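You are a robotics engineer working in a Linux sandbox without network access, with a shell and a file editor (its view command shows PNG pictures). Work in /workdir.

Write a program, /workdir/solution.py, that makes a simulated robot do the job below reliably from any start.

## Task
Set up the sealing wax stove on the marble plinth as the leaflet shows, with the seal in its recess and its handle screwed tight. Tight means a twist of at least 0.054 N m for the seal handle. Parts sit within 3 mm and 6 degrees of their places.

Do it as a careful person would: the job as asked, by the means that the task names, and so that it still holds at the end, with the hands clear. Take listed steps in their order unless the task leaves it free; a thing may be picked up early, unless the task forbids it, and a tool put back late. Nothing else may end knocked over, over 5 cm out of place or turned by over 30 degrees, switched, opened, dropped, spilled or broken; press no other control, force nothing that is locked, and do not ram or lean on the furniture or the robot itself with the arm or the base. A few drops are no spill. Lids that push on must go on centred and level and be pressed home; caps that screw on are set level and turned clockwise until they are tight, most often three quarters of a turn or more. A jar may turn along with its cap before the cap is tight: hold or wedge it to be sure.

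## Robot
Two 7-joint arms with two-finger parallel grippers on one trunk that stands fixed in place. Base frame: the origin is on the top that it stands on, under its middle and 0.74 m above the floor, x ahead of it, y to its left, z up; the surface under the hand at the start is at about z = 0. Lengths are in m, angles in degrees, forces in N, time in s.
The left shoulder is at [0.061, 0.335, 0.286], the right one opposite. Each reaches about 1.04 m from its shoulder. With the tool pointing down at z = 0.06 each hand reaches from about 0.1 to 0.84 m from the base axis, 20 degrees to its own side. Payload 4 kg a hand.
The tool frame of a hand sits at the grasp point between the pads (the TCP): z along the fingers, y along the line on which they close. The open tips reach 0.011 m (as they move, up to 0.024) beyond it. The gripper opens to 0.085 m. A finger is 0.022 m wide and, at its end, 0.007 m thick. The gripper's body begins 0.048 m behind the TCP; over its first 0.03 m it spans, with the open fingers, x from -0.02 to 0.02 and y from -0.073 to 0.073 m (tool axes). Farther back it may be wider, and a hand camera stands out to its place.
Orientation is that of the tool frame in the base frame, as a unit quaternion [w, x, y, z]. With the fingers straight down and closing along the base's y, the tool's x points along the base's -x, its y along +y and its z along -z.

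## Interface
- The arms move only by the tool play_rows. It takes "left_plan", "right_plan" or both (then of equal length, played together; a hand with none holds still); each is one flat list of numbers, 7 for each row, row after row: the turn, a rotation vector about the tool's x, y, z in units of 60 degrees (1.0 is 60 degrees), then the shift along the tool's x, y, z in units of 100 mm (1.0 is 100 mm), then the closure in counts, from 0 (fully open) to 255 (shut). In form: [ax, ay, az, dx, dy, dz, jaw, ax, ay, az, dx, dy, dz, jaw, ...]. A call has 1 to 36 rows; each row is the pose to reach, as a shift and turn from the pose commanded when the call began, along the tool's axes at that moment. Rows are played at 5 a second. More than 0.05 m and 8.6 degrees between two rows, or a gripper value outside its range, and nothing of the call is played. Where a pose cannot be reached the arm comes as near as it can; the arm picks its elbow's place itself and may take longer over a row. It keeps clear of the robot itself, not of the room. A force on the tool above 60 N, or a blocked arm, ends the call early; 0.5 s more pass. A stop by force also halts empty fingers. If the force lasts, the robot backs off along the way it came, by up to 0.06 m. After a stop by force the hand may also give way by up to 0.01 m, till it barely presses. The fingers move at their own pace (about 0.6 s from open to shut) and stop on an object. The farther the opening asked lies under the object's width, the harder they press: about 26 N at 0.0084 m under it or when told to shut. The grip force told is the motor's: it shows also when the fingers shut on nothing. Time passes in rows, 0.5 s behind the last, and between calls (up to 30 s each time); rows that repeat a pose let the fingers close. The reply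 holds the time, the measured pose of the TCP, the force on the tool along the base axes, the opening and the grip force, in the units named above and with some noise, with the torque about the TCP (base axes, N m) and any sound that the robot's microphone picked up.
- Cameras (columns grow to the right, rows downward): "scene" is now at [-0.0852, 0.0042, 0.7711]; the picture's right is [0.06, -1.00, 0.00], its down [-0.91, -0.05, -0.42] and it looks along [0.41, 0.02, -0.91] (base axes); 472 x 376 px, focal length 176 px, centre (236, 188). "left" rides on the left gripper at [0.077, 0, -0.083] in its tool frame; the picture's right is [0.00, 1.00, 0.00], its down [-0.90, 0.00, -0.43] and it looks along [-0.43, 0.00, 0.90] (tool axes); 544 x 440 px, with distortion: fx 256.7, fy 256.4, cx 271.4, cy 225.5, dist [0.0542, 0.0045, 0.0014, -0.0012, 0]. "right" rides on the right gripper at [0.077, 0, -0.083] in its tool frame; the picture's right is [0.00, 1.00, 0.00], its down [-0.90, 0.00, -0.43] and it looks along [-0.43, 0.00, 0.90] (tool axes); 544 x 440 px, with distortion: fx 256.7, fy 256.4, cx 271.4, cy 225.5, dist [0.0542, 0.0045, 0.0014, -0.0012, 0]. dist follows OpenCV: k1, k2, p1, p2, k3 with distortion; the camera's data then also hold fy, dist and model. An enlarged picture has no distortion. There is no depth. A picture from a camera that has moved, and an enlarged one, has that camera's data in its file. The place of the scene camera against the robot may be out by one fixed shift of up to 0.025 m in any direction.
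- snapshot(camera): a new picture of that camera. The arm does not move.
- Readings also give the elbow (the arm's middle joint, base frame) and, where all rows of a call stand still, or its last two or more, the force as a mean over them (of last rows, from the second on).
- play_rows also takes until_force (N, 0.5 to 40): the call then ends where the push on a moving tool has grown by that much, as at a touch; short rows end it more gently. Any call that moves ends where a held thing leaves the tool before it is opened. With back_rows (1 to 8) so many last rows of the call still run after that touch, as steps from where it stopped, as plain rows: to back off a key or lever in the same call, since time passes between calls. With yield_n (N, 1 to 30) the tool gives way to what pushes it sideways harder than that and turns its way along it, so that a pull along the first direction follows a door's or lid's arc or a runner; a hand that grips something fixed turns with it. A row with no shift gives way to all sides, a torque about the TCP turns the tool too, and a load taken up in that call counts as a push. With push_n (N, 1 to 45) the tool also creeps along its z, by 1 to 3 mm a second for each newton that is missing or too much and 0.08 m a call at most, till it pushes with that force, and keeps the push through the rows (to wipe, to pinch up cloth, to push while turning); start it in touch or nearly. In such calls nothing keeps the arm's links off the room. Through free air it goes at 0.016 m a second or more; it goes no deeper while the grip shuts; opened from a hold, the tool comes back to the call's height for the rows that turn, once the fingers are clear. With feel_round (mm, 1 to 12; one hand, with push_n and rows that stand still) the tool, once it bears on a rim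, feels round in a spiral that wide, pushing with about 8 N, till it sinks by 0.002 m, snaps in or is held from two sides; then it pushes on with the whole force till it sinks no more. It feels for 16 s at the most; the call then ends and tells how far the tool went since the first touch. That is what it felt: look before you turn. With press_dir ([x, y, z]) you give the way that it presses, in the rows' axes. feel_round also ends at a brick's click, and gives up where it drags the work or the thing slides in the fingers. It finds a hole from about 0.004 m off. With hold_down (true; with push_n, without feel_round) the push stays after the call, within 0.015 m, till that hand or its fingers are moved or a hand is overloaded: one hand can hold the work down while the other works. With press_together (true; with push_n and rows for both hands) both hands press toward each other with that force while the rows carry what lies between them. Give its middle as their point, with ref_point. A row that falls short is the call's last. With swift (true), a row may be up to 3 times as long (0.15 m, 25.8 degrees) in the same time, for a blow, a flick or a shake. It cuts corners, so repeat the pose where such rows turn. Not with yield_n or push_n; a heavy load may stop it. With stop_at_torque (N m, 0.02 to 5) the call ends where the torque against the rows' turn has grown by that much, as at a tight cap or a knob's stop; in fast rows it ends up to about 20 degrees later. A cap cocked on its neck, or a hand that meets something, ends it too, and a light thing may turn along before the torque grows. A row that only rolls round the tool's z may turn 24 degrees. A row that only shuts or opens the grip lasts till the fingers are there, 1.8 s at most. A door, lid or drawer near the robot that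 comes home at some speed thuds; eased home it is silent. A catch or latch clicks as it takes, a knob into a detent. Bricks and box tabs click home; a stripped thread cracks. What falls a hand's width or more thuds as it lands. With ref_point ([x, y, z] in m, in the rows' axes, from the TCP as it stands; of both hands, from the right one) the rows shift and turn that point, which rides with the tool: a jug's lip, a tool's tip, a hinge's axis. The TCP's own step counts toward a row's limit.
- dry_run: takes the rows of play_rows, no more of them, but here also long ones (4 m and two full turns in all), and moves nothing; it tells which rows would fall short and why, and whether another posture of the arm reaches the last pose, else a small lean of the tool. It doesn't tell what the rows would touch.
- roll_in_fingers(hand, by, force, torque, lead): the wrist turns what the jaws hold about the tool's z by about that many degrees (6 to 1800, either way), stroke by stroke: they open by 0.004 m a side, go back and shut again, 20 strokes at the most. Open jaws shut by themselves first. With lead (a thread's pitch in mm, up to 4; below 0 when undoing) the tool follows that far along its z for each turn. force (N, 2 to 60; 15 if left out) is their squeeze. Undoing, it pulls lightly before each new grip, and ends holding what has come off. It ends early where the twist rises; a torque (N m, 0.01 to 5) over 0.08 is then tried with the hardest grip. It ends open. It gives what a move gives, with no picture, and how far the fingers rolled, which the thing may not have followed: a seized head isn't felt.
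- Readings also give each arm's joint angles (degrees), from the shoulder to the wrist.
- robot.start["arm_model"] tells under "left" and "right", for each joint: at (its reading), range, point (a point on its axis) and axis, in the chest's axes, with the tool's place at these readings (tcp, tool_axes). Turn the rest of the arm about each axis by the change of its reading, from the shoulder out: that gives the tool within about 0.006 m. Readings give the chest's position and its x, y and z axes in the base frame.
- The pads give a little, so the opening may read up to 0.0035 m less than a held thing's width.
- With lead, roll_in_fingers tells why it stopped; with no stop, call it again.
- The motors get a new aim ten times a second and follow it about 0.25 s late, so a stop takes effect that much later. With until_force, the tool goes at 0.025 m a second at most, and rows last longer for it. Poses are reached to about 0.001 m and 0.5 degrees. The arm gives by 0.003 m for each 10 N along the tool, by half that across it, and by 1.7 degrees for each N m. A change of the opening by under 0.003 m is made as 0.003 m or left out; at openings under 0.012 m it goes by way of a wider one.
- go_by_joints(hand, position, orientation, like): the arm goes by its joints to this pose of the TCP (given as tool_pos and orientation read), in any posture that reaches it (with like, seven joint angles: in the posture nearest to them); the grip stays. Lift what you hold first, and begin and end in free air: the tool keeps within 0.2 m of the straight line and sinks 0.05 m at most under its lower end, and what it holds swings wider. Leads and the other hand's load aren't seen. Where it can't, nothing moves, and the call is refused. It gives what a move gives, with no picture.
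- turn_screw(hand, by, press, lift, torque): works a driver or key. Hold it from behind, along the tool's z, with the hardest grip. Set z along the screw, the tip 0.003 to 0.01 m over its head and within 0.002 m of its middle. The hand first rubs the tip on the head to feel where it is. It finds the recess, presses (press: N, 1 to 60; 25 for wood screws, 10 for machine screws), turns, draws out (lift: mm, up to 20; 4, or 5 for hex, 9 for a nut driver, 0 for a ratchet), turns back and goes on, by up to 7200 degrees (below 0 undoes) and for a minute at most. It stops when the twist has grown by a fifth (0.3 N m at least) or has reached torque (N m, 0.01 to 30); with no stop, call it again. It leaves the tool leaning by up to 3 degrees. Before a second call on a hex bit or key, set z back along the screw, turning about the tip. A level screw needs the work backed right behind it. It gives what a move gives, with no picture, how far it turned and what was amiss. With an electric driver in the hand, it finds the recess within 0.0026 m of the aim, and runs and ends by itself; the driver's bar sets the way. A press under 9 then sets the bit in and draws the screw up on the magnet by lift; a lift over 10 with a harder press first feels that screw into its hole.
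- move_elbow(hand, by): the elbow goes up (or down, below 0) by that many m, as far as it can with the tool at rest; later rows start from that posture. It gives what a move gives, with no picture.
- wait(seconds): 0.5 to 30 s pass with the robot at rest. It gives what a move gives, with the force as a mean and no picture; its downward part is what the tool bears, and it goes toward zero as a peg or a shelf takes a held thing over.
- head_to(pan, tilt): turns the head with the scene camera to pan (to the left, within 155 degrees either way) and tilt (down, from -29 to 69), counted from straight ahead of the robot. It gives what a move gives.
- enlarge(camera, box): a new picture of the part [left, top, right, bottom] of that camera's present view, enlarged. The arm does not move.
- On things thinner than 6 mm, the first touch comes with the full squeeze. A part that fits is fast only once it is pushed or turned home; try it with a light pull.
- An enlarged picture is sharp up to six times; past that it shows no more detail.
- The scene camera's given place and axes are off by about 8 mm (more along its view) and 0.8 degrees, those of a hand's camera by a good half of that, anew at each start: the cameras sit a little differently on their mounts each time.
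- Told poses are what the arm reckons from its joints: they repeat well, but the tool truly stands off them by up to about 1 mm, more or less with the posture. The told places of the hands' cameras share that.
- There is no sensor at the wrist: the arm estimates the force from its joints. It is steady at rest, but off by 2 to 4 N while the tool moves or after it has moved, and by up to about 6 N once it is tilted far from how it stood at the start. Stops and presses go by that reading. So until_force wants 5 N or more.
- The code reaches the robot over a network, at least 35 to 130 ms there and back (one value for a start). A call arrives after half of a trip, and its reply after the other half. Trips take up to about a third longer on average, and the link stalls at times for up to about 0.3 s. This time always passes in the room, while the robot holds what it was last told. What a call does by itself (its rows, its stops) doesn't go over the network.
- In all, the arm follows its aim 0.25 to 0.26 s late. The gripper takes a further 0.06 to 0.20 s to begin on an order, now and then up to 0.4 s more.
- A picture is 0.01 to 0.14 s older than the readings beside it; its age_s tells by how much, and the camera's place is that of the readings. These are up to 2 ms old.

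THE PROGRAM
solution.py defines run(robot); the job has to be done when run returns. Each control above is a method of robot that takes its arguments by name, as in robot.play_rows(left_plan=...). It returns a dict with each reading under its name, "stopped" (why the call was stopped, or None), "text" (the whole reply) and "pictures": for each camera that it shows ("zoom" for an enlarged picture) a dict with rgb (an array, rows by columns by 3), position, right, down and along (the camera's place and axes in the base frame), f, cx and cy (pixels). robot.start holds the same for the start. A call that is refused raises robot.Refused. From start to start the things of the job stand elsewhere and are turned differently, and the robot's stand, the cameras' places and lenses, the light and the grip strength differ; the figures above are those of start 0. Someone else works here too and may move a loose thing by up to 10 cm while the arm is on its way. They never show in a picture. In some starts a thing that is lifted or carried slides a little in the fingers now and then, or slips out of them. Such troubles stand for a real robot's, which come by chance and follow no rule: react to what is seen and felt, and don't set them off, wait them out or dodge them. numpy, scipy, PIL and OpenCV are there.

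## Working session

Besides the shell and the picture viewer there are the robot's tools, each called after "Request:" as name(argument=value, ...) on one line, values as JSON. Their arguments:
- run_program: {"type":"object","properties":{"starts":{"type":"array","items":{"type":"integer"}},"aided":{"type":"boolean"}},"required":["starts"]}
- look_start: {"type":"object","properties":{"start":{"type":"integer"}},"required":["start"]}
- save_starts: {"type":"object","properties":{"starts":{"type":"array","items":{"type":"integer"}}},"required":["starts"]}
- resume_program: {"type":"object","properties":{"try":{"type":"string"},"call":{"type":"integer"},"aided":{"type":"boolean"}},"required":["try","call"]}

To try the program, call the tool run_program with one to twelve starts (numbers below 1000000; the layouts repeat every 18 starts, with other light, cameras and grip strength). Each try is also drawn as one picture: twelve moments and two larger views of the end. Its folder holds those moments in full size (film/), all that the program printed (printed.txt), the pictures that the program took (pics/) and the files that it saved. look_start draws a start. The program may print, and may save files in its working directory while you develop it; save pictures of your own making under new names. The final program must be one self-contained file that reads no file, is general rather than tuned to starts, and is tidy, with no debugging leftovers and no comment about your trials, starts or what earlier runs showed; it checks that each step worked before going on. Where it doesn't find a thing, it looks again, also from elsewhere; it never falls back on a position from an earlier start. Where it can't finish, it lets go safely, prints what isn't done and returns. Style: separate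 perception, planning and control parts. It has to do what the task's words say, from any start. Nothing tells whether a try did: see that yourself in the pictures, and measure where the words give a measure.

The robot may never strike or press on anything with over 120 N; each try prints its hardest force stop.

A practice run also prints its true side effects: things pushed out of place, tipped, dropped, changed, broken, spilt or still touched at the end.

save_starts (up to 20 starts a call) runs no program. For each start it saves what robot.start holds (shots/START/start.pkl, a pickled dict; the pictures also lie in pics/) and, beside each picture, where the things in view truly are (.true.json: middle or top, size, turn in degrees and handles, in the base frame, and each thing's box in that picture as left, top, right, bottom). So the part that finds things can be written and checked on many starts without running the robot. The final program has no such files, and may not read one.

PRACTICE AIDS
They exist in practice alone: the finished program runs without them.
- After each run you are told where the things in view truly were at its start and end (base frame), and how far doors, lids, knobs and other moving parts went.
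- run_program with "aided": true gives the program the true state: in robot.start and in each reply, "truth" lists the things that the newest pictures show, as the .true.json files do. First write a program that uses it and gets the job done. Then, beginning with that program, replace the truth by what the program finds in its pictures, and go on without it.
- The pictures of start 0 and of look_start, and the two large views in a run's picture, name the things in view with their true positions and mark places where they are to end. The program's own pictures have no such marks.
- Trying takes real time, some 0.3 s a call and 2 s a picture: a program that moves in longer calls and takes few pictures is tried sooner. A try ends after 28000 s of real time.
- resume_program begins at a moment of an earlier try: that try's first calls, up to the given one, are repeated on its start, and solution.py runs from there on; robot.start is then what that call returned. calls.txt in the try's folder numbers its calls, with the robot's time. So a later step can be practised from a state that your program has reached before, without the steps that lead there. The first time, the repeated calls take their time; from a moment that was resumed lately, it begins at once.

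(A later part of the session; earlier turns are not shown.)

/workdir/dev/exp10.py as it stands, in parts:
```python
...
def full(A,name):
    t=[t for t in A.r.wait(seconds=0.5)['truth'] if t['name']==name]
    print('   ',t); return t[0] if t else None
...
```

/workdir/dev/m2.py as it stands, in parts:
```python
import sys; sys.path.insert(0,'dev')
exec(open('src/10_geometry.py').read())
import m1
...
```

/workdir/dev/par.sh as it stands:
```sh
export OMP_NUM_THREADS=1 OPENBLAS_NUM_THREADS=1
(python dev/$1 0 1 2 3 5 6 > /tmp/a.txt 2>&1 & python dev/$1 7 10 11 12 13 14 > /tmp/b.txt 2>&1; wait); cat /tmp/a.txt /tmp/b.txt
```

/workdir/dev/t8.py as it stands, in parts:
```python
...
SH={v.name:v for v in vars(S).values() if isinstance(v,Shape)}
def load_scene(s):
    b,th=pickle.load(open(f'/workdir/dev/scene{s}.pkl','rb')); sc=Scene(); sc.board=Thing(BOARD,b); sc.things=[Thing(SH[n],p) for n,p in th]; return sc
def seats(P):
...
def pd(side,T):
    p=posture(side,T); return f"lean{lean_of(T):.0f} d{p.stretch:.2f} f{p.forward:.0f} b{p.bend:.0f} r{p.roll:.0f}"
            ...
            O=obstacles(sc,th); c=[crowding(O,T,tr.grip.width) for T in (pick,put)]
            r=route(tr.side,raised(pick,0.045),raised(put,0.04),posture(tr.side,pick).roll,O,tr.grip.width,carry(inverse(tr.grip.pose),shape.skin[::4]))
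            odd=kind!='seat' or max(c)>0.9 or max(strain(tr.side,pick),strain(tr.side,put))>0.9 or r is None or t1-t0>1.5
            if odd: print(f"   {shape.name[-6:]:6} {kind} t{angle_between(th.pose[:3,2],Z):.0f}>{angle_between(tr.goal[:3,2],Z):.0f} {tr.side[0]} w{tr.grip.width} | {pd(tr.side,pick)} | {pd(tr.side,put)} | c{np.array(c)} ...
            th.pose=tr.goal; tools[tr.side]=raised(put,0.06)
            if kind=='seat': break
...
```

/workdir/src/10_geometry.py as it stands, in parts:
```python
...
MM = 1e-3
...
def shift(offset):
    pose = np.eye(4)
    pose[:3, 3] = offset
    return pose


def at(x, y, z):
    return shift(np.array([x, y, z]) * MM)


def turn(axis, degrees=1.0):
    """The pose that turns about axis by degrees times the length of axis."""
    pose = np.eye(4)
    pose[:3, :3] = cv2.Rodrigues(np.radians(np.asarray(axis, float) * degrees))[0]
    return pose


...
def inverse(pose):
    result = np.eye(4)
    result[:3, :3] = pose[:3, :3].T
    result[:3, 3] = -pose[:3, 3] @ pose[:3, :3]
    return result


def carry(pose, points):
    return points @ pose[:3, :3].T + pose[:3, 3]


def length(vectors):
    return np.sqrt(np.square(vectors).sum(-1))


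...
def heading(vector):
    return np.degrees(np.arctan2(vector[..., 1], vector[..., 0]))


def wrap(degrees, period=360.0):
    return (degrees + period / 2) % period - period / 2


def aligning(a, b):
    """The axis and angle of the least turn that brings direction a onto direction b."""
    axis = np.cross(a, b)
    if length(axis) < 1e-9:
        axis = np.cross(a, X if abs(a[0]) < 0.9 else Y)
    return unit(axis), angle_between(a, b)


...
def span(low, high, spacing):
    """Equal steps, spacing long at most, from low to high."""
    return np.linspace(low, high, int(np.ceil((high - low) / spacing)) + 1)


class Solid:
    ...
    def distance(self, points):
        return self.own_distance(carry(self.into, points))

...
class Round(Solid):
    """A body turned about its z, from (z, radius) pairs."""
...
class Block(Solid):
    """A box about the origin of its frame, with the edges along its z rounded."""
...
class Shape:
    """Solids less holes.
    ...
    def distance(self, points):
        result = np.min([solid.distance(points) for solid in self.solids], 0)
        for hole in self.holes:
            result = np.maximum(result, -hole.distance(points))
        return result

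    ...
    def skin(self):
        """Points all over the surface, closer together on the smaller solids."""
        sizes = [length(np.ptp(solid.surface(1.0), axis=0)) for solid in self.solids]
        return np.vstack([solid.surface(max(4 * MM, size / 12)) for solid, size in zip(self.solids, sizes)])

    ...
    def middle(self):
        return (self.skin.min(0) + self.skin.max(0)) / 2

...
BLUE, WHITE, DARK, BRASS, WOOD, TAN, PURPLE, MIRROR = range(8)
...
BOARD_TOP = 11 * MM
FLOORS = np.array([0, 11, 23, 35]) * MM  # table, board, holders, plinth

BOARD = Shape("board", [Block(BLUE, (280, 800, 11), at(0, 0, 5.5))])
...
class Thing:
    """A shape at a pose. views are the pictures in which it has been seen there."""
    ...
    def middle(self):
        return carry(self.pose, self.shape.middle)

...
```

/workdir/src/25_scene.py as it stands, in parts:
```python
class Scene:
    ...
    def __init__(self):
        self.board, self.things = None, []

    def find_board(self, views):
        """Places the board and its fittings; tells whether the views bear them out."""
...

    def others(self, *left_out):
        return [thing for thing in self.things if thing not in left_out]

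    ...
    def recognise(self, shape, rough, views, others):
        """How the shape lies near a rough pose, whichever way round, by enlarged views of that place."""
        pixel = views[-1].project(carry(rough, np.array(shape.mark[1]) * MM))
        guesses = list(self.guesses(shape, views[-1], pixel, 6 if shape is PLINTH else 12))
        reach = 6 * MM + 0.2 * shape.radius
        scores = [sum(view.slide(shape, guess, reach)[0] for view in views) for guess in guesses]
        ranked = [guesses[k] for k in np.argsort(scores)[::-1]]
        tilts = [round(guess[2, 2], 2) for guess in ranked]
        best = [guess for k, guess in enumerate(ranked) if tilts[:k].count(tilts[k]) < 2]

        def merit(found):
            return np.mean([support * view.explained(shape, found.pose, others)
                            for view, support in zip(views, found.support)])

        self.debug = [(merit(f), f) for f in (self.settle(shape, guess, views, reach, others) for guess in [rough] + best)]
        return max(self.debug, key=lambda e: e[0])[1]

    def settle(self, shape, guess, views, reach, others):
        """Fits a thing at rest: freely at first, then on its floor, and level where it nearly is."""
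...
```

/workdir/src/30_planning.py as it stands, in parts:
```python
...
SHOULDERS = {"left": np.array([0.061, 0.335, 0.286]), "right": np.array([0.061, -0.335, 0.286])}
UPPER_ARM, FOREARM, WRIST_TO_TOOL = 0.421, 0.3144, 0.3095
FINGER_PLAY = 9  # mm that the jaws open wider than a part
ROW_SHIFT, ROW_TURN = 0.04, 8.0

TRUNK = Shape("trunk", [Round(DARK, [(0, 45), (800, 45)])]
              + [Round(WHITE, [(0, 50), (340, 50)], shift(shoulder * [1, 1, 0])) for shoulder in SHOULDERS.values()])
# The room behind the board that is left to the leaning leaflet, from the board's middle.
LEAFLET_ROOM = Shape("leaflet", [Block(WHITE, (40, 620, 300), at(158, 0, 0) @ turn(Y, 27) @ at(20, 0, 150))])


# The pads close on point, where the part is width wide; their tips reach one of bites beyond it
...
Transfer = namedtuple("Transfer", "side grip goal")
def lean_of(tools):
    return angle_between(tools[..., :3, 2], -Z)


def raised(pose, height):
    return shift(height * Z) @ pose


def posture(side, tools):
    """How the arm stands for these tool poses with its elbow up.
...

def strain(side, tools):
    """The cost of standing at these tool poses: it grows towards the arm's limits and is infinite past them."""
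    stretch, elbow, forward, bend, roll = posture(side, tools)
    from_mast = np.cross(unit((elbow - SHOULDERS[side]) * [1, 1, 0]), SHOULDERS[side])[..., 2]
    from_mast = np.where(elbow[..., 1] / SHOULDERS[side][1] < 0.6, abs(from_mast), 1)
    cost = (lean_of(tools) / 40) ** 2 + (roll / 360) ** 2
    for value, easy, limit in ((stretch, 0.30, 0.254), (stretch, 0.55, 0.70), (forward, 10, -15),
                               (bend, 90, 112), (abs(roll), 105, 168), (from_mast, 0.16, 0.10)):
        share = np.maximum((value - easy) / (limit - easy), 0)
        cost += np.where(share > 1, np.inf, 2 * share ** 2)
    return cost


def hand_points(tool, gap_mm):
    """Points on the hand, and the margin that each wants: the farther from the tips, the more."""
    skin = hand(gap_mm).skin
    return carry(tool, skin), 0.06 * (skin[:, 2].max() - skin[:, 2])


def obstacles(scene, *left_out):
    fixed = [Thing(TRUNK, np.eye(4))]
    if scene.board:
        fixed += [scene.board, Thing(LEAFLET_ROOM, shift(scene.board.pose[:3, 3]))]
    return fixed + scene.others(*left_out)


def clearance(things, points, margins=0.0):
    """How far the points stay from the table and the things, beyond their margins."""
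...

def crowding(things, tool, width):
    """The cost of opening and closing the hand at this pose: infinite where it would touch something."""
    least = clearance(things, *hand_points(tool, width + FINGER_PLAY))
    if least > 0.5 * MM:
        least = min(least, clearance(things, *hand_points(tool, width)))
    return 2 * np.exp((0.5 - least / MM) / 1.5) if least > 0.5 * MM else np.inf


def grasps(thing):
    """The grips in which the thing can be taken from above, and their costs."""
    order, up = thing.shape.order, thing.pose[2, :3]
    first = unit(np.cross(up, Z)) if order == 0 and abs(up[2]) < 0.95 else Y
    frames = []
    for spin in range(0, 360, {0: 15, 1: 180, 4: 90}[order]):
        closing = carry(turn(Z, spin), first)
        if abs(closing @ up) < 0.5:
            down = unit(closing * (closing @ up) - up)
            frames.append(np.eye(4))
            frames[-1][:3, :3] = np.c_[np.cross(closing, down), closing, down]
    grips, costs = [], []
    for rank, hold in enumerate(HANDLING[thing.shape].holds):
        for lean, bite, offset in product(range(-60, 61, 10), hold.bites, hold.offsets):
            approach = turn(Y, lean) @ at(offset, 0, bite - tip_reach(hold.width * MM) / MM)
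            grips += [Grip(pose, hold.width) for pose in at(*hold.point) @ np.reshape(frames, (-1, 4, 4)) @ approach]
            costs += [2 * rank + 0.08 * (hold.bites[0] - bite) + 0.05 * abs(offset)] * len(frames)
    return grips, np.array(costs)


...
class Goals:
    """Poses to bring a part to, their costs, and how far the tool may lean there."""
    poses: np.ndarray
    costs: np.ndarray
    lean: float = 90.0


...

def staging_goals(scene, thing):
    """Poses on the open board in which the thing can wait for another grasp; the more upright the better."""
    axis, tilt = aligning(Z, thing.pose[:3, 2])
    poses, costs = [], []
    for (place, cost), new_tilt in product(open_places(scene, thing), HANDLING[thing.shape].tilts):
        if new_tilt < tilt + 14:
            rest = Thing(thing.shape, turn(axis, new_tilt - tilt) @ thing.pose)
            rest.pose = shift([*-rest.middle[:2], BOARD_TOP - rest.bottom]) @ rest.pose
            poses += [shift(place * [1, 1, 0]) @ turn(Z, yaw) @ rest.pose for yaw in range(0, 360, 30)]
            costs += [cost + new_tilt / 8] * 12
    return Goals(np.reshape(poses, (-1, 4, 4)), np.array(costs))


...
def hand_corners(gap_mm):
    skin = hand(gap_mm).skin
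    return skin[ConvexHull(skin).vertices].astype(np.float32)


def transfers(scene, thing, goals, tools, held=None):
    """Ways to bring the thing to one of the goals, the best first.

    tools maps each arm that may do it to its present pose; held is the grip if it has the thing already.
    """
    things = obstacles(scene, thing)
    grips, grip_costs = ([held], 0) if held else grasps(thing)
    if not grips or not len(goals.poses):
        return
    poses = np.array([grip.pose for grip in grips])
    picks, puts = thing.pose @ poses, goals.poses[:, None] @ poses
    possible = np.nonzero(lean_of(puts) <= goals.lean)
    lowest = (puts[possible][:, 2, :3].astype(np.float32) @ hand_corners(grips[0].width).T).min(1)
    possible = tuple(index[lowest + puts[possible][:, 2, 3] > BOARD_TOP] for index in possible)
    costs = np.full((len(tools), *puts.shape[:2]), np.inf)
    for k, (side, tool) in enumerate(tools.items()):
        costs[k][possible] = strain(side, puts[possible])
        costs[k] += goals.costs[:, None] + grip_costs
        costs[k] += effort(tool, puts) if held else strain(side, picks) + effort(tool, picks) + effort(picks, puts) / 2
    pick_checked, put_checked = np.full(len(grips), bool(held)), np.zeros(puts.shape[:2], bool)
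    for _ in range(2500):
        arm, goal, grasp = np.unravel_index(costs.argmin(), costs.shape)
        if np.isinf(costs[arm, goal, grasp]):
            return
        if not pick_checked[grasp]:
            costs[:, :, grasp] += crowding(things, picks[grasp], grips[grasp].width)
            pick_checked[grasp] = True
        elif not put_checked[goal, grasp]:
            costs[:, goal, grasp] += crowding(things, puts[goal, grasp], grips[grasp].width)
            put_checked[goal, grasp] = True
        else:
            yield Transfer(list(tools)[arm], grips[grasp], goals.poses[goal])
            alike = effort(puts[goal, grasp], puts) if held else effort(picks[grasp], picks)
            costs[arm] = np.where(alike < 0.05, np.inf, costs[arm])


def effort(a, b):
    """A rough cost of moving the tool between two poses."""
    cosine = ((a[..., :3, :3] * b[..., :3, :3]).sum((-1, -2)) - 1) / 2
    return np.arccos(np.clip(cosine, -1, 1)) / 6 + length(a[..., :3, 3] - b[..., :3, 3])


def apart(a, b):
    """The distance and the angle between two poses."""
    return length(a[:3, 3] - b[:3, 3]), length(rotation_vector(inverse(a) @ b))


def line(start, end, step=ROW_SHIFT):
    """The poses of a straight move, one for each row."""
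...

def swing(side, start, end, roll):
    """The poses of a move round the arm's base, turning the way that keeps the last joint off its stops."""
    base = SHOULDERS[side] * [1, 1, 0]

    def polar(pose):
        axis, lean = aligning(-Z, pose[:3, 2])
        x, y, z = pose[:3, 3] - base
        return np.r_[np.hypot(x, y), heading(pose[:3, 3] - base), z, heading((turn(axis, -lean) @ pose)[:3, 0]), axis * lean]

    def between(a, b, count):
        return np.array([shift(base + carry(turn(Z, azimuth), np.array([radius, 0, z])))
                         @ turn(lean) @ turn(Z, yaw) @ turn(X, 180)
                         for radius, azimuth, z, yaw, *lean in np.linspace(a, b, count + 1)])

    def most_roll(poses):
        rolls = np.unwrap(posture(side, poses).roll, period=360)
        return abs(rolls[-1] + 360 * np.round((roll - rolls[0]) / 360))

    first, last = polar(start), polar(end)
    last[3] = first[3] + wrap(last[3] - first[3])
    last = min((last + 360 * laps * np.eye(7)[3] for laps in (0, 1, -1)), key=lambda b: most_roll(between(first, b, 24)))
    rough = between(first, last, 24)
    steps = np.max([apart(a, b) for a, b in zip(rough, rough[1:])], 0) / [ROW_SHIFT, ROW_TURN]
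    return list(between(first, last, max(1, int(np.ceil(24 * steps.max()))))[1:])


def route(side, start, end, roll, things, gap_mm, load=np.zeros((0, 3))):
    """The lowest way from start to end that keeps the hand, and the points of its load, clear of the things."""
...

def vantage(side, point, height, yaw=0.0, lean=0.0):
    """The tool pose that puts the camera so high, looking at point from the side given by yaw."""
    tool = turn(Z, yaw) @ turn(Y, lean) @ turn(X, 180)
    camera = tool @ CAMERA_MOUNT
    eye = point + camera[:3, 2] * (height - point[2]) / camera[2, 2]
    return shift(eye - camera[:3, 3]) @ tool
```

```bash
cd /workdir && python - <<'E'
import re
p='src/30_planning.py'; s=open(p).read()

s=s.replace('''ROW_SHIFT, ROW_TURN = 0.04, 8.0
''','''STAND_OFF = at(0, 0, -70)  # where the hand waits before a grasp and after it
ROW_SHIFT, ROW_TURN = 0.04, 8.0
''')
s=s.replace('''# The room behind the board that is left to the leaning leaflet, from the board's middle.
LEAFLET_ROOM = Shape("leaflet", [Block(WHITE, (40, 620, 300), at(158, 0, 0) @ turn(Y, 27) @ at(20, 0, 150))])

''','')
s=s.replace('''    fixed = [Thing(TRUNK, np.eye(4))]
    if scene.board:
        fixed += [scene.board, Thing(LEAFLET_ROOM, shift(scene.board.pose[:3, 3]))]
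    return fixed + scene.others(*left_out)
''','''    fixed = [scene.board, scene.leaflet_room()] if scene.board else []
    return [Thing(TRUNK, np.eye(4))] + fixed + scene.others(*left_out)
''')
a=s.index('def crowding('); b=s.index('def grasps(')
s=s[:a]+'''def crowding(things, tool, width):
    """The cost of coming to this pose and closing the hand there: infinite where it would touch something."""
    least = np.inf
    for pose, gap_mm in ((tool, width + FINGER_PLAY), (tool, width), (tool @ STAND_OFF, width + FINGER_PLAY)):
        least = min(least, clearance(things, *hand_points(pose, gap_mm)))
        if least < 0.5 * MM:
            return np.inf
    return 2 * np.exp((0.5 - least / MM) / 1.5)


'''+s[b:]
a=s.index('def transfers('); b=s.index('def effort(')
s=s[:a]+'''def transfers(scene, thing, goals, tools, held=None):
    """Ways to bring the thing to one of the goals, the best first.

    tools maps each arm that may do it to its present pose; held is the grip if it has the thing already.
    """
    things, known = obstacles(scene, thing), {}
    grips, grip_costs = ([held], 0) if held else grasps(thing)
    if not grips or not len(goals.poses):
        return

    def stance(side, poses):
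        return (strain(side, poses) + strain(side, poses @ STAND_OFF)) / 2

    def crowded(tool, width):
        key = (width, *np.round(tool[:3] * [50, 50, 50, 2000]).ravel())
        if key not in known:
            known[key] = crowding(things, tool, width)
        return known[key]

    poses = np.array([grip.pose for grip in grips])
    picks, puts = thing.pose @ poses, goals.poses[:, None] @ poses
    possible = np.nonzero(lean_of(puts) <= goals.lean)
    lowest = (puts[possible][:, 2, :3].astype(np.float32) @ hand_corners(grips[0].width).T).min(1)
    possible = tuple(index[lowest + puts[possible][:, 2, 3] > BOARD_TOP] for index in possible)
    costs = np.full((len(tools), *puts.shape[:2]), np.inf)
    for k, (side, tool) in enumerate(tools.items()):
        costs[k][possible] = stance(side, puts[possible])
        costs[k] += goals.costs[:, None] + grip_costs
        costs[k] += effort(tool, puts) if held else stance(side, picks) + effort(tool, picks) + effort(picks, puts) / 2
    pick_checked, put_checked = np.full(len(grips), bool(held)), np.zeros(puts.shape[:2], bool)
    while len(known) < 2000:
        arm, goal, grasp = np.unravel_index(costs.argmin(), costs.shape)
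        width = grips[grasp].width
        if np.isinf(costs[arm, goal, grasp]):
            return
        if not pick_checked[grasp]:
            fits = thing.distance(hand_points(picks[grasp], width + FINGER_PLAY)[0]).min() > 2 * MM
            costs[:, :, grasp] += crowded(picks[grasp], width) if fits else np.inf
            pick_checked[grasp] = True
        elif not put_checked[goal, grasp]:
            costs[:, goal, grasp] += crowded(puts[goal, grasp], width)
            put_checked[goal, grasp] = True
        else:
            yield Transfer(list(tools)[arm], grips[grasp], goals.poses[goal])
            alike = effort(puts[goal, grasp], puts) if held else effort(picks[grasp], picks)
            costs[arm] = np.where(alike < 0.05, np.inf, costs[arm])


'''+s[b:]
a=s.index('def swing('); b=s.index('def vantage(')
s=s[:a]+'''def swing(side, start, end, roll, bulge, haste):
    """The poses of a move round the arm's base, turning the way that keeps the last joint off its stops.

    The wrist's way bulges outward by bulge. With haste 1 the hand turns early, with -1 late.
    """
    base = SHOULDERS[side] * [1, 1, 0]

    def polar(pose):
        axis, lean = aligning(-Z, pose[:3, 2])
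        wrist = pose[:3, 3] - WRIST_TO_TOOL * pose[:3, 2] - base
        yaw = heading((turn(axis, -lean) @ pose)[:3, 0])
        return np.r_[length(wrist[:2]), heading(wrist), pose[2, 3], yaw, axis * lean]

    def pose_at(change, share):
        hump = share * (1 - share)
        radius, azimuth, z = (first + change * share)[:3]
        yaw, *lean = (first + change * (share + haste * hump))[3:]
        pose = turn(lean) @ turn(Z, yaw) @ turn(X, 180)
        wrist = base + carry(turn(Z, azimuth), (radius + 4 * bulge * hump) * X)
        return shift((wrist + WRIST_TO_TOOL * pose[:3, 2]) * [1, 1, 0] + z * Z) @ pose

    def last_roll(change):
        rolls = np.unwrap(posture(side, np.array([pose_at(change, share) for share in shares])).roll, period=360)
        return abs(rolls[-1] + 360 * np.round((roll - rolls[0]) / 360))

    first, shares = polar(start), np.linspace(0, 1, 25)
    change = polar(end) - first
    change[3] = wrap(change[3])
    change = min((change + 360 * laps * np.eye(7)[3] for laps in (0, 1, -1)), key=last_roll)
    rough = [pose_at(change, share) for share in shares]
    rows = np.cumsum([0] + [max(np.divide(apart(a, b), [ROW_SHIFT, ROW_TURN])) for a, b in zip(rough, rough[1:])])
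    return [pose_at(change, share) for share in np.interp(span(0, rows[-1], 1), rows, shares)[1:]]


def routes(side, start, end, roll, things, gap_mm, load):
    """Low ways from start to end that keep the hand, and the points of its load, clear of the things."""
    def room(tool):
        points, margins = hand_points(tool, gap_mm)
        return clearance(things, np.vstack([points[::3], carry(tool, load)]), np.r_[margins[::3], np.zeros(len(load))])

    if effort(start, end) < 0.04:
        yield line(start, end)
    for bulge, haste in product((0, 0.08), (0, -1, 1)):
        for height in min(start[2, 3], end[2, 3]) + np.arange(0, 0.22, 0.025):
            above_start, above_end = (raised(pose, max(0, height - pose[2, 3])) for pose in (start, end))
            across, wanted = swing(side, above_start, above_end, roll, bulge, haste), 18 * MM
            if height > max(start[2, 3], end[2, 3]) + 0.05:
                wanted = min(wanted, room(above_start) - MM, room(above_end) - MM)
            if across and all(room(tool) > wanted for tool in [above_start] + across):
                up = line(start, above_start) + [above_start] if height > start[2, 3] + MM else []
                down = [above_end] + line(above_end, end) if height > end[2, 3] + MM else []
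                if posture(side, np.array(across)).stretch.min() > 0.248:
                    yield up + across + down
                    break


'''+s[b:]
open(p,'w').write(s)

p='src/10_geometry.py'; s=open(p).read()
s=s.replace("FLOORS = np.array([0, 11, 23, 35]) * MM  # table, board, holders, plinth\n","")
open(p,'w').write(s)

p='src/25_scene.py'; s=open(p).read()
s=s.replace('''        self.board, self.things = None, []
''','''        self.board, self.things = None, []
        self.leaflet_ends = [-310, 310]  # mm to either side of the board's middle
''')
s=s.replace('''    def others(self, *left_out):''','''    def leaflet_room(self):
        """The room behind the board that is left to the leaning leaflet."""
        low, high = self.leaflet_ends
        sheet = Block(WHITE, (40, high - low, 300), at(158, (low + high) / 2, 0) @ turn(Y, 27) @ at(20, 0, 150))
        return Thing(Shape("leaflet", [sheet]), shift(self.board.pose[:3, 3]))

    def record(self, thing, pose, views):
        """Notes where a thing is seen to lie. The leaflet can't be there too."""
        thing.pose, thing.views = pose, views
        self.things = self.others(thing) + [thing]
        x, y, _ = (carry(pose, thing.shape.skin) - self.board.pose[:3, 3]).T / MM
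        low, high = self.leaflet_ends
        self.leaflet_ends = [max([low, *y[(x > 145) & (y < -150)] + 35]), min([high, *y[(x > 145) & (y > 150)] - 35])]

    def others(self, *left_out):''')
s=s.replace('''        self.debug = [(merit(f), f) for f in (self.settle(shape, guess, views, reach, others) for guess in [rough] + best)]
        return max(self.debug, key=lambda e: e[0])[1]
''','''        return max((self.settle(shape, guess, views, reach, others) for guess in [rough] + best), key=merit)
''')
open(p,'w').write(s)

p='dev/t8.py'; s=open(p).read()
s=s.replace("sc.things=[Thing(SH[n],p) for n,p in th]; return sc","[sc.record(Thing(SH[n],p),p,[]) for n,p in th]; return sc")
s=s.replace("r=route(tr.side,raised(pick,0.045),raised(put,0.04),posture(tr.side,pick).roll,O,tr.grip.width,carry(inverse(tr.grip.pose),shape.skin[::4]))",
"r=next(routes(tr.side,raised(pick,0.045),raised(put,0.04),posture(tr.side,pick).roll,O,tr.grip.width,carry(inverse(tr.grip.pose),shape.skin[::4])),None); r0=next(routes(tr.side,tools[tr.side],pick@STAND_OFF,posture(tr.side,tools[tr.side]).roll,obstacles(sc),tr.grip.width+9,np.zeros((0,3))),None)")
s=s.replace("or r is None or","or r is None or r0 is None or").replace("rows {r and len(r)}","rows {r0 and len(r0)} {r and len(r)}").replace("tools[tr.side]=raised(put,0.06)","tools[tr.side]=put@STAND_OFF")
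open(p,'w').write(s)
E
time sh dev/par.sh t8.py
```

```text
0
   l head seat t0>0 l w24 | lean0 d0.61 f56 b55 r-76 | lean0 d0.37 f30 b28 r-31 | c[1.49 0.74] rows 9 9 0.1s 0.0s
   handle stage t84>0 l w29 | lean30 d0.45 f46 b49 r-32 | lean54 d0.35 f47 b53 r-9 | c[0.06 0.  ] rows 6 30 0.6s 0.1s
1
   handle stage t84>0 r w29 | lean42 d0.36 f46 b53 r17 | lean44 d0.50 f50 b67 r148 | c[1.58 0.  ] rows 11 30 0.8s 0.2s
2
   handle stage t83>0 r w29 | lean40 d0.39 f46 b56 r-1 | lean43 d0.43 f45 b61 r156 | c[0.06 0.  ] rows 9 28 0.4s 0.1s
3
   handle stage t85>0 r w29 | lean40 d0.30 f46 b39 r0 | lean45 d0.45 f47 b61 r152 | c[0.13 0.  ] rows 8 30 0.4s 0.1s
5
   l head seat t0>0 l w24 | lean0 d0.63 f59 b59 r-128 | lean0 d0.54 f46 b48 r-66 | c[0.83 0.74] rows 15 12 0.1s 0.1s
   handle stage t84>0 r w29 | lean52 d0.31 f54 b46 r155 | lean33 d0.40 f38 b47 r-36 | c[0.55 0.  ] rows None None 0.5s 2.2s
6
   l head stage t35>0 r w24 | lean12 d0.35 f34 b32 r-65 | lean33 d0.50 f50 b61 r-30 | c[0.17 0.23] rows 4 6 0.1s 0.0s
   handle stage t85>0 r w29 | lean40 d0.27 f45 b37 r7 | lean45 d0.30 f40 b44 r-8 | c[0.26 0.17] rows 13 25 0.7s 0.1s
7
   spoon  seat t2>0 r w12 | lean0 d0.35 f31 b24 r83 | lean2 d0.41 f25 b39 r22 | c[1. 0.] rows 11 8 0.0s 0.0s
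   l head stage t34>0 l w24 | lean23 d0.51 f48 b16 r-102 | lean38 d0.38 f45 b46 r-20 | c[0.08 0.47] rows 8 15 0.1s 0.1s
   handle stage t84>0 l w29 | lean33 d0.55 f54 b13 r-80 | lean53 d0.43 f50 b66 r-17 | c[0.31 0.  ] rows 5 20 0.3s 0.1s
10
   l head seat t0>0 l w24 | lean10 d0.63 f58 b50 r-28 | lean10 d0.57 f49 b44 r-45 | c[0.03 1.72] rows 6 6 0.2s 0.0s
   handle stage t96>84 l w29 | lean18 d0.64 f62 b56 r-39 | lean27 d0.42 f41 b46 r4 | c[0.58 0.35] rows 9 16 0.3s 0.1s
   handle stage t84>0 l w29 | lean10 d0.33 f32 b14 r98 | lean74 d0.64 f77 b55 r-44 | c[0.17 0.  ] rows 23 64 0.5s 0.2s
11
   l head stage t127>90 l w24 | lean1 d0.47 f42 b37 r-80 | lean37 d0.51 f52 b48 r-51 | c[0.   0.07] rows 6 13 0.1s 0.1s
   l head stage t90>15 r w24 | lean30 d0.28 f36 b26 r-12 | lean45 d0.57 f60 b81 r24 | c[0.01 0.13] rows 49 51 0.1s 0.1s
   handle stage t85>0 l w29 | lean40 d0.35 f44 b31 r-6 | lean45 d0.47 f49 b56 r-36 | c[0.11 0.  ] rows 27 18 0.3s 0.1s
12
   spoon  seat t9>0 r w12 | lean10 d0.26 f28 b17 r23 | lean19 d0.33 f20 b47 r-29 | c[0.06 0.  ] rows 8 10 0.0s 0.1s
   l head seat t2>0 r w24 | lean10 d0.30 f32 b24 r-2 | lean11 d0.39 f33 b38 r33 | c[0.01 1.91] rows 12 13 0.3s 0.1s
   handle stage t83>84 l w19 | lean20 d0.56 f53 b34 r-115 | lean19 d0.45 f42 b36 r-67 | c[0.44 0.18] rows 5 16 0.6s 0.1s
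   handle stage t84>0 l w29 | lean30 d0.57 f55 b67 r-142 | lean54 d0.46 f52 b62 r-26 | c[0.32 0.  ] rows 7 11 0.5s 0.0s
13
   l head stage t93>30 r w24 | lean10 d0.27 f30 b9 r72 | lean53 d0.48 f57 b64 r157 | c[0.07 0.07] rows 26 11 0.1s 0.6s
   handle stage t84>0 r w29 | lean33 d0.40 f44 b53 r-23 | lean54 d0.31 f47 b54 r1 | c[0.46 0.  ] rows 7 13 0.7s 0.0s
14
   spoon  stage t18>0 r w12 | lean20 d0.36 f37 b12 r-107 | lean38 d0.36 f43 b23 r-6 | c[0.44 0.  ] rows 9 19 0.1s 0.1s
   handle stage t76>0 r w29 | lean40 d0.34 f45 b48 r-4 | lean36 d0.35 f37 b20 r-18 | c[0.19 0.  ] rows 14 20 0.3s 0.1s
real	0m21.684s
user	0m41.124s
sys	0m0.443s
```

```bash
cd /workdir && cat > dev/t9.py <<'E'
from t8 import *
sc=load_scene(5); th=[t for t in sc.things if t.shape is HANDLE][0]
print(th.pose)
tools={'left':shift([0.39,0.15,0.34])@turn(X,180),'right':shift([0.39,-0.19,0.34])@turn(X,180)}
for tr in islice(transfers(sc,th,staging_goals(sc,th),tools),6):
    pick,put=th.pose@tr.grip.pose,tr.goal@tr.grip.pose; O=obstacles(sc,th); side=tr.side
    r=next(routes(tr.side,raised(pick,0.045),raised(put,0.04),posture(tr.side,pick).roll,O,tr.grip.width,carry(inverse(tr.grip.pose),th.shape.skin[::4])),None)
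    r0=next(routes(tr.side,tools[tr.side],pick@STAND_OFF,posture(tr.side,tools[tr.side]).roll,obstacles(sc),tr.grip.width+9,np.zeros((0,3))),None)
    print(side,pd(side,pick),'|',pd(side,put),r0 and len(r0),r and len(r))
    if r0 is None:
        for b,h in product((0,0.08),(0,-1,1)):
            sw=swing(side,tools[side],raised(pick@STAND_OFF,0.1),posture(side,tools[side]).roll,b,h)
            print(b,h,np.array([clearance(O,*hand_points(T,38))/MM for T in sw]).round(), posture(side,np.array(sw)).stretch.min())
E
cd dev; python t9.py
```

```text
[[-0.1  -0.4  -0.91  0.16]
 [ 0.04 -0.92  0.39 -0.18]
 [-0.99  0.    0.11  0.01]
 [ 0.    0.    0.    1.  ]]
right lean42 d0.26 f47 b36 r-32 | lean43 d0.32 f39 b42 r-13 None None
0 0 [206. 212. 222. 198. 166. 133. 101.  69.  36.   4. -27. -56. -62. -61. -61. -55. -54. -32.   3.  17.] 0.32405794478964867
0 -1 [211. 223. 216. 176. 132.  87.  46.  10. -21. -49. -66. -64. -62. -60. -58. -54. -55. -53. -47. -25.  -4.  10.  17.] 0.32405794478964867
0 1 [202. 203. 205. 208. 205. 205. 202. 182. 162. 140. 117.  93.  68.  40.  10. -21. -56. -62. -60. -54. -40.  -1.  17.] 0.32405794478964867
0.08 0 [197. 195. 198. 207. 196. 166. 134. 102.  68.  35.   1. -31. -57. -62. -61. -54. -53. -34. -11.  17.] 0.32405794478964867
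0.08 -1 [200. 202. 208. 220. 191. 157. 119.  79.  42.   9. -20. -45. -61. -60. -58. -59. -58. -54. -53. -42. -24.  -8.   3.  17.] 0.32405794478964867
0.08 1 [197. 194. 192. 185. 179. 176. 174. 175. 179. 168. 145. 120.  94.  64.  32.  -4. -39. -62. -62. -57. -56. -37. -16.  17.] 0.32405794478964867
right lean52 d0.31 f54 b46 r155 | lean33 d0.43 f39 b48 r-41 None None
0 0 [202. 203. 206. 210. 216. 216. 217. 207. 192. 177. 162. 147. 132. 116. 101.  85.  69.  54.  38.  22.   7.  -8. -25. -41. -56. -62. -66. -59. -61. -60. -58. -57. -59. -56. -56. -46. -42. -29. -12.
 -11.  -7.   3.] 0.3582047001088685
0 -1 [209. 218. 221. 185. 155. 129. 107.  85.  65.  47.  30.  13.  -3. -18. -32. -47. -60. -64. -61. -60. -58. -63. -58. -62. -61. -59. -58. -56. -58. -58. -53. -45. -46. -49. -41. -35. -30. -22. -13.
  -3.  -3.  -4.  -2.   3.] 0.3582047001088685
0 1 [201. 201. 201. 203. 200. 196. 192. 189. 187. 186. 185. 185. 184. 184. 184. 185. 183. 173. 164. 153. 143. 132. 121. 110.  98.  86.  73.  61.  47.  33.  18.   3. -14. -31. -49. -61. -62. -60. -63.
 -57. -55. -28. -21.   3.] 0.3582047001088685
0.08 0 [198. 195. 193. 194. 193. 190. 188. 188. 190. 193. 195. 181. 167. 152. 138. 123. 108.  93.  78.  64.  48.  34.  20.   7.  -5. -15. -22. -33. -50. -53. -55. -56. -54. -55. -55. -53. -53. -46. -28.
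 -25. -13.   3.] 0.3582047001088685
0.08 -1 [199. 198. 202. 211. 201. 176. 153. 132. 112.  94.  76.  61.  46.  32.  19.   7.  -4. -12. -19. -25. -29. -34. -41. -47. -53. -55. -55. -56. -55. -53. -51. -54. -53. -53. -51. -51. -46. -35. -24.
 -13. -13. -10.  -4.   3.] 0.3582047001088685
0.08 1 [199. 196. 195. 193. 186. 179. 173. 168. 164. 161. 158. 156. 154. 153. 153. 153. 154. 156. 159. 162. 167. 164. 153. 143. 131. 119. 106.  94.  81.  66.  52.  36.  21.   6.  -8. -18. -28. -42. -56.
 -52. -54. -38. -34.   3.] 0.3582047001088685
right lean15 d0.27 f32 b23 r89 | lean83 d0.29 f81 b61 r-147 20 69
left lean15 d0.42 f40 b18 r147 | lean83 d0.55 f74 b67 r-16 None 59
0 0 [202. 203. 206. 211. 219. 221. 219. 207. 197. 187. 178. 167. 156. 145. 135. 127. 112.  96.  82.  70.  58.  48.  39.  30.  20.  11.] 0.45851604243963595
0 -1 [203. 207. 213. 213. 207. 190. 174. 160. 147. 136. 126. 118. 112. 105.  98.  90.  83.  79.  71.  59.  48.  39.  31.  26.  22.  18.  11.] 0.45851604243963595
0 1 [202. 202. 204. 208. 214. 219. 218. 218. 220. 223. 221. 213. 206. 199. 189. 175. 163. 151. 140. 127. 112.  99.  85.  70.  52.  30.  11.] 0.45851604243963595
0.08 0 [195. 189. 186. 186. 188. 191. 189. 190. 193. 199. 207. 213. 211. 201. 185. 167. 152. 135. 122. 114.  97.  79.  62.  46.  31.  11.] 0.45851604243963595
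0.08 -1 [189. 179. 175. 178. 186. 197. 212. 213. 207. 197. 184. 172. 161. 151. 135. 122. 115. 106.  99.  97.  81.  65.  52.  40.  30.  24.  11.] 0.45851604243963595
0.08 1 [198. 195. 194. 194. 197. 194. 189. 187. 186. 186. 189. 190. 191. 195. 201. 209. 219. 206. 194. 182. 169. 154. 134. 111.  80.  46.  11.] 0.45851604243963595
left lean20 d0.56 f53 b60 r-40 | lean20 d0.41 f39 b46 r-17 13 7
right lean15 d0.27 f32 b23 r-91 | lean15 d0.51 f46 b56 r-90 10 7
```

```bash
cd /workdir && python - <<'E'
p='src/30_planning.py'; s=open(p).read()
s=s.replace('''TRUNK = Shape("trunk", [Round(DARK, [(0, 45), (800, 45)])]
''','''TRUNK = Shape("trunk", [Round(DARK, [(0, 45), (800, 45)]), Block(DARK, (300, 200, 800), at(-130, 0, 400))]
''')
s=s.replace('''def strain(side, tools):
    """The cost of standing at these tool poses: it grows towards the arm's limits and is infinite past them."""
''','''def strain(side, tools, roll_before=0.0):
    """The cost of standing at these tool poses: it grows towards the arm's limits and is infinite past them."""
''')
s=s.replace("cost = (lean_of(tools) / 40) ** 2 + (roll / 360) ** 2","cost = (lean_of(tools) / 40) ** 2 + ((roll - roll_before) / 200) ** 2")
s=s.replace("    lean: float = 90.0\n","    lean: float = 70.0\n")
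s=s.replace('''def staging_goals(scene, thing):''','''def regrasp_strain(pose):
    """How hard it is to come at a lying thing from between above and its top, so as to set it upright."""
    slanted = shift(pose[:3, 3]) @ turn(*aligning(Z, Z + pose[:3, 2]))
    tools = np.array([slanted @ turn(Z, heading(pose[:3, 2]) + yaw) @ turn(X, 180) for yaw in (0, 180)])
    return min(6, *(strain(side, tools).min() for side in SHOULDERS))


def staging_goals(scene, thing):''')
s=s.replace('''            poses += [shift(place * [1, 1, 0]) @ turn(Z, yaw) @ rest.pose for yaw in range(0, 360, 30)]
            costs += [cost + new_tilt / 8] * 12
''','''            for yaw in range(0, 360, 30):
                poses.append(shift(place * [1, 1, 0]) @ turn(Z, yaw) @ rest.pose)
                costs.append(cost + new_tilt / 8 + (regrasp_strain(poses[-1]) if new_tilt > 45 else 0))
''')
s=s.replace('''    def stance(side, poses):
        return (strain(side, poses) + strain(side, poses @ STAND_OFF)) / 2
''','''    def stance(side, poses, roll_before):
        return (strain(side, poses, roll_before) + strain(side, poses @ STAND_OFF, roll_before)) / 2
''')
s=s.replace('''        costs[k][possible] = stance(side, puts[possible])
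        costs[k] += goals.costs[:, None] + grip_costs
        costs[k] += effort(tool, puts) if held else stance(side, picks) + effort(tool, picks) + effort(picks, puts) / 2
''','''        costs[k][possible] = stance(side, puts[possible], posture(side, picks).roll[possible[1]])
        costs[k] += goals.costs[:, None] + grip_costs + effort(picks, puts) / 2
        if not held:
            costs[k] += stance(side, picks, posture(side, tool).roll) + effort(tool, picks)
''')
open(p,'w').write(s)
E
time sh dev/par.sh t8.py
```

```text
0
   l head seat t0>0 l w24 | lean0 d0.61 f56 b55 r-76 | lean0 d0.37 f30 b28 r-31 | c[1.49 0.74] rows 9 9 0.1s 0.1s
   handle stage t84>0 l w29 | lean30 d0.45 f46 b49 r-32 | lean54 d0.35 f47 b53 r-9 | c[0.06 0.  ] rows 6 30 0.6s 0.1s
1
   handle stage t84>0 r w29 | lean42 d0.36 f46 b53 r17 | lean44 d0.50 f50 b67 r148 | c[1.58 0.  ] rows 11 30 0.8s 0.2s
2
   handle stage t83>0 r w29 | lean40 d0.39 f46 b57 r-1 | lean43 d0.28 f38 b43 r-7 | c[0.06 0.  ] rows 8 23 0.4s 0.1s
3
   handle stage t85>0 r w29 | lean40 d0.30 f46 b39 r0 | lean45 d0.45 f47 b61 r152 | c[0.13 0.  ] rows 8 30 0.4s 0.1s
5
   l head seat t0>0 l w24 | lean0 d0.63 f59 b59 r-128 | lean0 d0.54 f46 b48 r-66 | c[0.83 0.74] rows 16 12 0.1s 0.2s
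   handle stage t84>84 l w29 | lean20 d0.56 f53 b60 r-40 | lean20 d0.45 f42 b52 r12 | c[0.02 0.02] rows 4 8 0.5s 0.0s
   handle stage t84>0 r w29 | lean40 d0.59 f60 b84 r15 | lean44 d0.32 f40 b41 r13 | c[0.08 0.  ] rows 13 15 0.4s 0.1s
6
   l head stage t35>0 l w24 | lean12 d0.36 f34 b9 r-98 | lean33 d0.41 f44 b48 r-26 | c[0.17 0.23] rows 7 9 0.1s 0.1s
   handle stage t85>0 r w29 | lean40 d0.27 f45 b37 r7 | lean45 d0.30 f40 b44 r-8 | c[0.26 0.17] rows 31 25 0.7s 0.2s
7
   spoon  seat t2>0 r w12 | lean0 d0.35 f31 b24 r83 | lean2 d0.41 f25 b39 r22 | c[1. 0.] rows 11 8 0.0s 0.1s
   l head stage t34>0 l w24 | lean23 d0.51 f48 b16 r-102 | lean38 d0.56 f56 b42 r-65 | c[0.08 0.46] rows 8 6 0.1s 0.0s
   handle stage t84>0 l w29 | lean33 d0.55 f54 b13 r-80 | lean53 d0.43 f50 b66 r-17 | c[0.31 0.  ] rows 15 20 0.4s 0.1s
10
   l head seat t0>0 l w24 | lean10 d0.63 f58 b50 r-28 | lean10 d0.57 f49 b44 r-45 | c[0.03 1.72] rows 6 6 0.2s 0.0s
   handle stage t96>84 l w29 | lean18 d0.64 f62 b56 r-39 | lean27 d0.48 f46 b58 r58 | c[0.58 0.34] rows 9 22 0.3s 0.3s
   handle stage t84>0 l w29 | lean33 d0.45 f46 b54 r124 | lean54 d0.35 f48 b56 r-8 | c[0.41 0.  ] rows 11 23 0.5s 0.1s
11
   l head stage t127>90 l w24 | lean1 d0.47 f42 b37 r-80 | lean37 d0.53 f53 b18 r-82 | c[0.   0.07] rows 6 13 0.2s 0.0s
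   l head stage t90>15 r w24 | lean50 d0.38 f52 b56 r-9 | lean25 d0.30 f35 b19 r25 | c[0.2 0.1] rows 32 15 0.1s 0.2s
   handle stage t85>0 l w29 | lean40 d0.35 f44 b31 r-6 | lean45 d0.47 f49 b56 r-36 | c[0.11 0.  ] rows 24 18 0.3s 0.1s
12
   spoon  seat t9>0 r w12 | lean10 d0.26 f28 b17 r23 | lean19 d0.33 f20 b47 r-29 | c[0.06 0.  ] rows 8 10 0.0s 0.1s
   l head seat t2>0 r w24 | lean10 d0.30 f32 b24 r-2 | lean11 d0.39 f33 b38 r33 | c[0.01 1.91] rows 12 13 0.2s 0.1s
   handle stage t83>84 l w19 | lean20 d0.56 f53 b34 r-115 | lean19 d0.40 f38 b21 r-83 | c[0.44 0.17] rows 5 16 0.6s 0.1s
   handle stage t84>0 r w29 | lean40 d0.32 f44 b39 r-8 | lean44 d0.53 f53 b73 r31 | c[0.07 0.  ] rows 7 12 0.3s 0.1s
13
   l head stage t93>30 l w24 | lean10 d0.42 f38 b33 r58 | lean53 d0.33 f53 b54 r2 | c[0.07 0.07] rows 22 11 0.1s 0.2s
   handle stage t84>0 l w29 | lean33 d0.31 f41 b27 r21 | lean54 d0.50 f54 b76 r-22 | c[0.46 0.  ] rows 7 21 0.6s 0.1s
14
   spoon  stage t18>0 r w12 | lean20 d0.36 f37 b12 r-107 | lean38 d0.36 f43 b23 r-6 | c[0.44 0.  ] rows 9 19 0.1s 0.1s
   spoon  seat t0>0 r w12 | lean0 d0.57 f50 b50 r6 | lean0 d0.37 f21 b37 r-135 | c[0. 0.] rows 5 21 0.0s 0.1s
   handle stage t76>0 r w29 | lean40 d0.34 f45 b48 r-4 | lean36 d0.35 f37 b20 r-18 | c[0.19 0.  ] rows 14 20 0.3s 0.1s
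real	0m19.246s
user	0m37.830s
sys	0m0.317s
```

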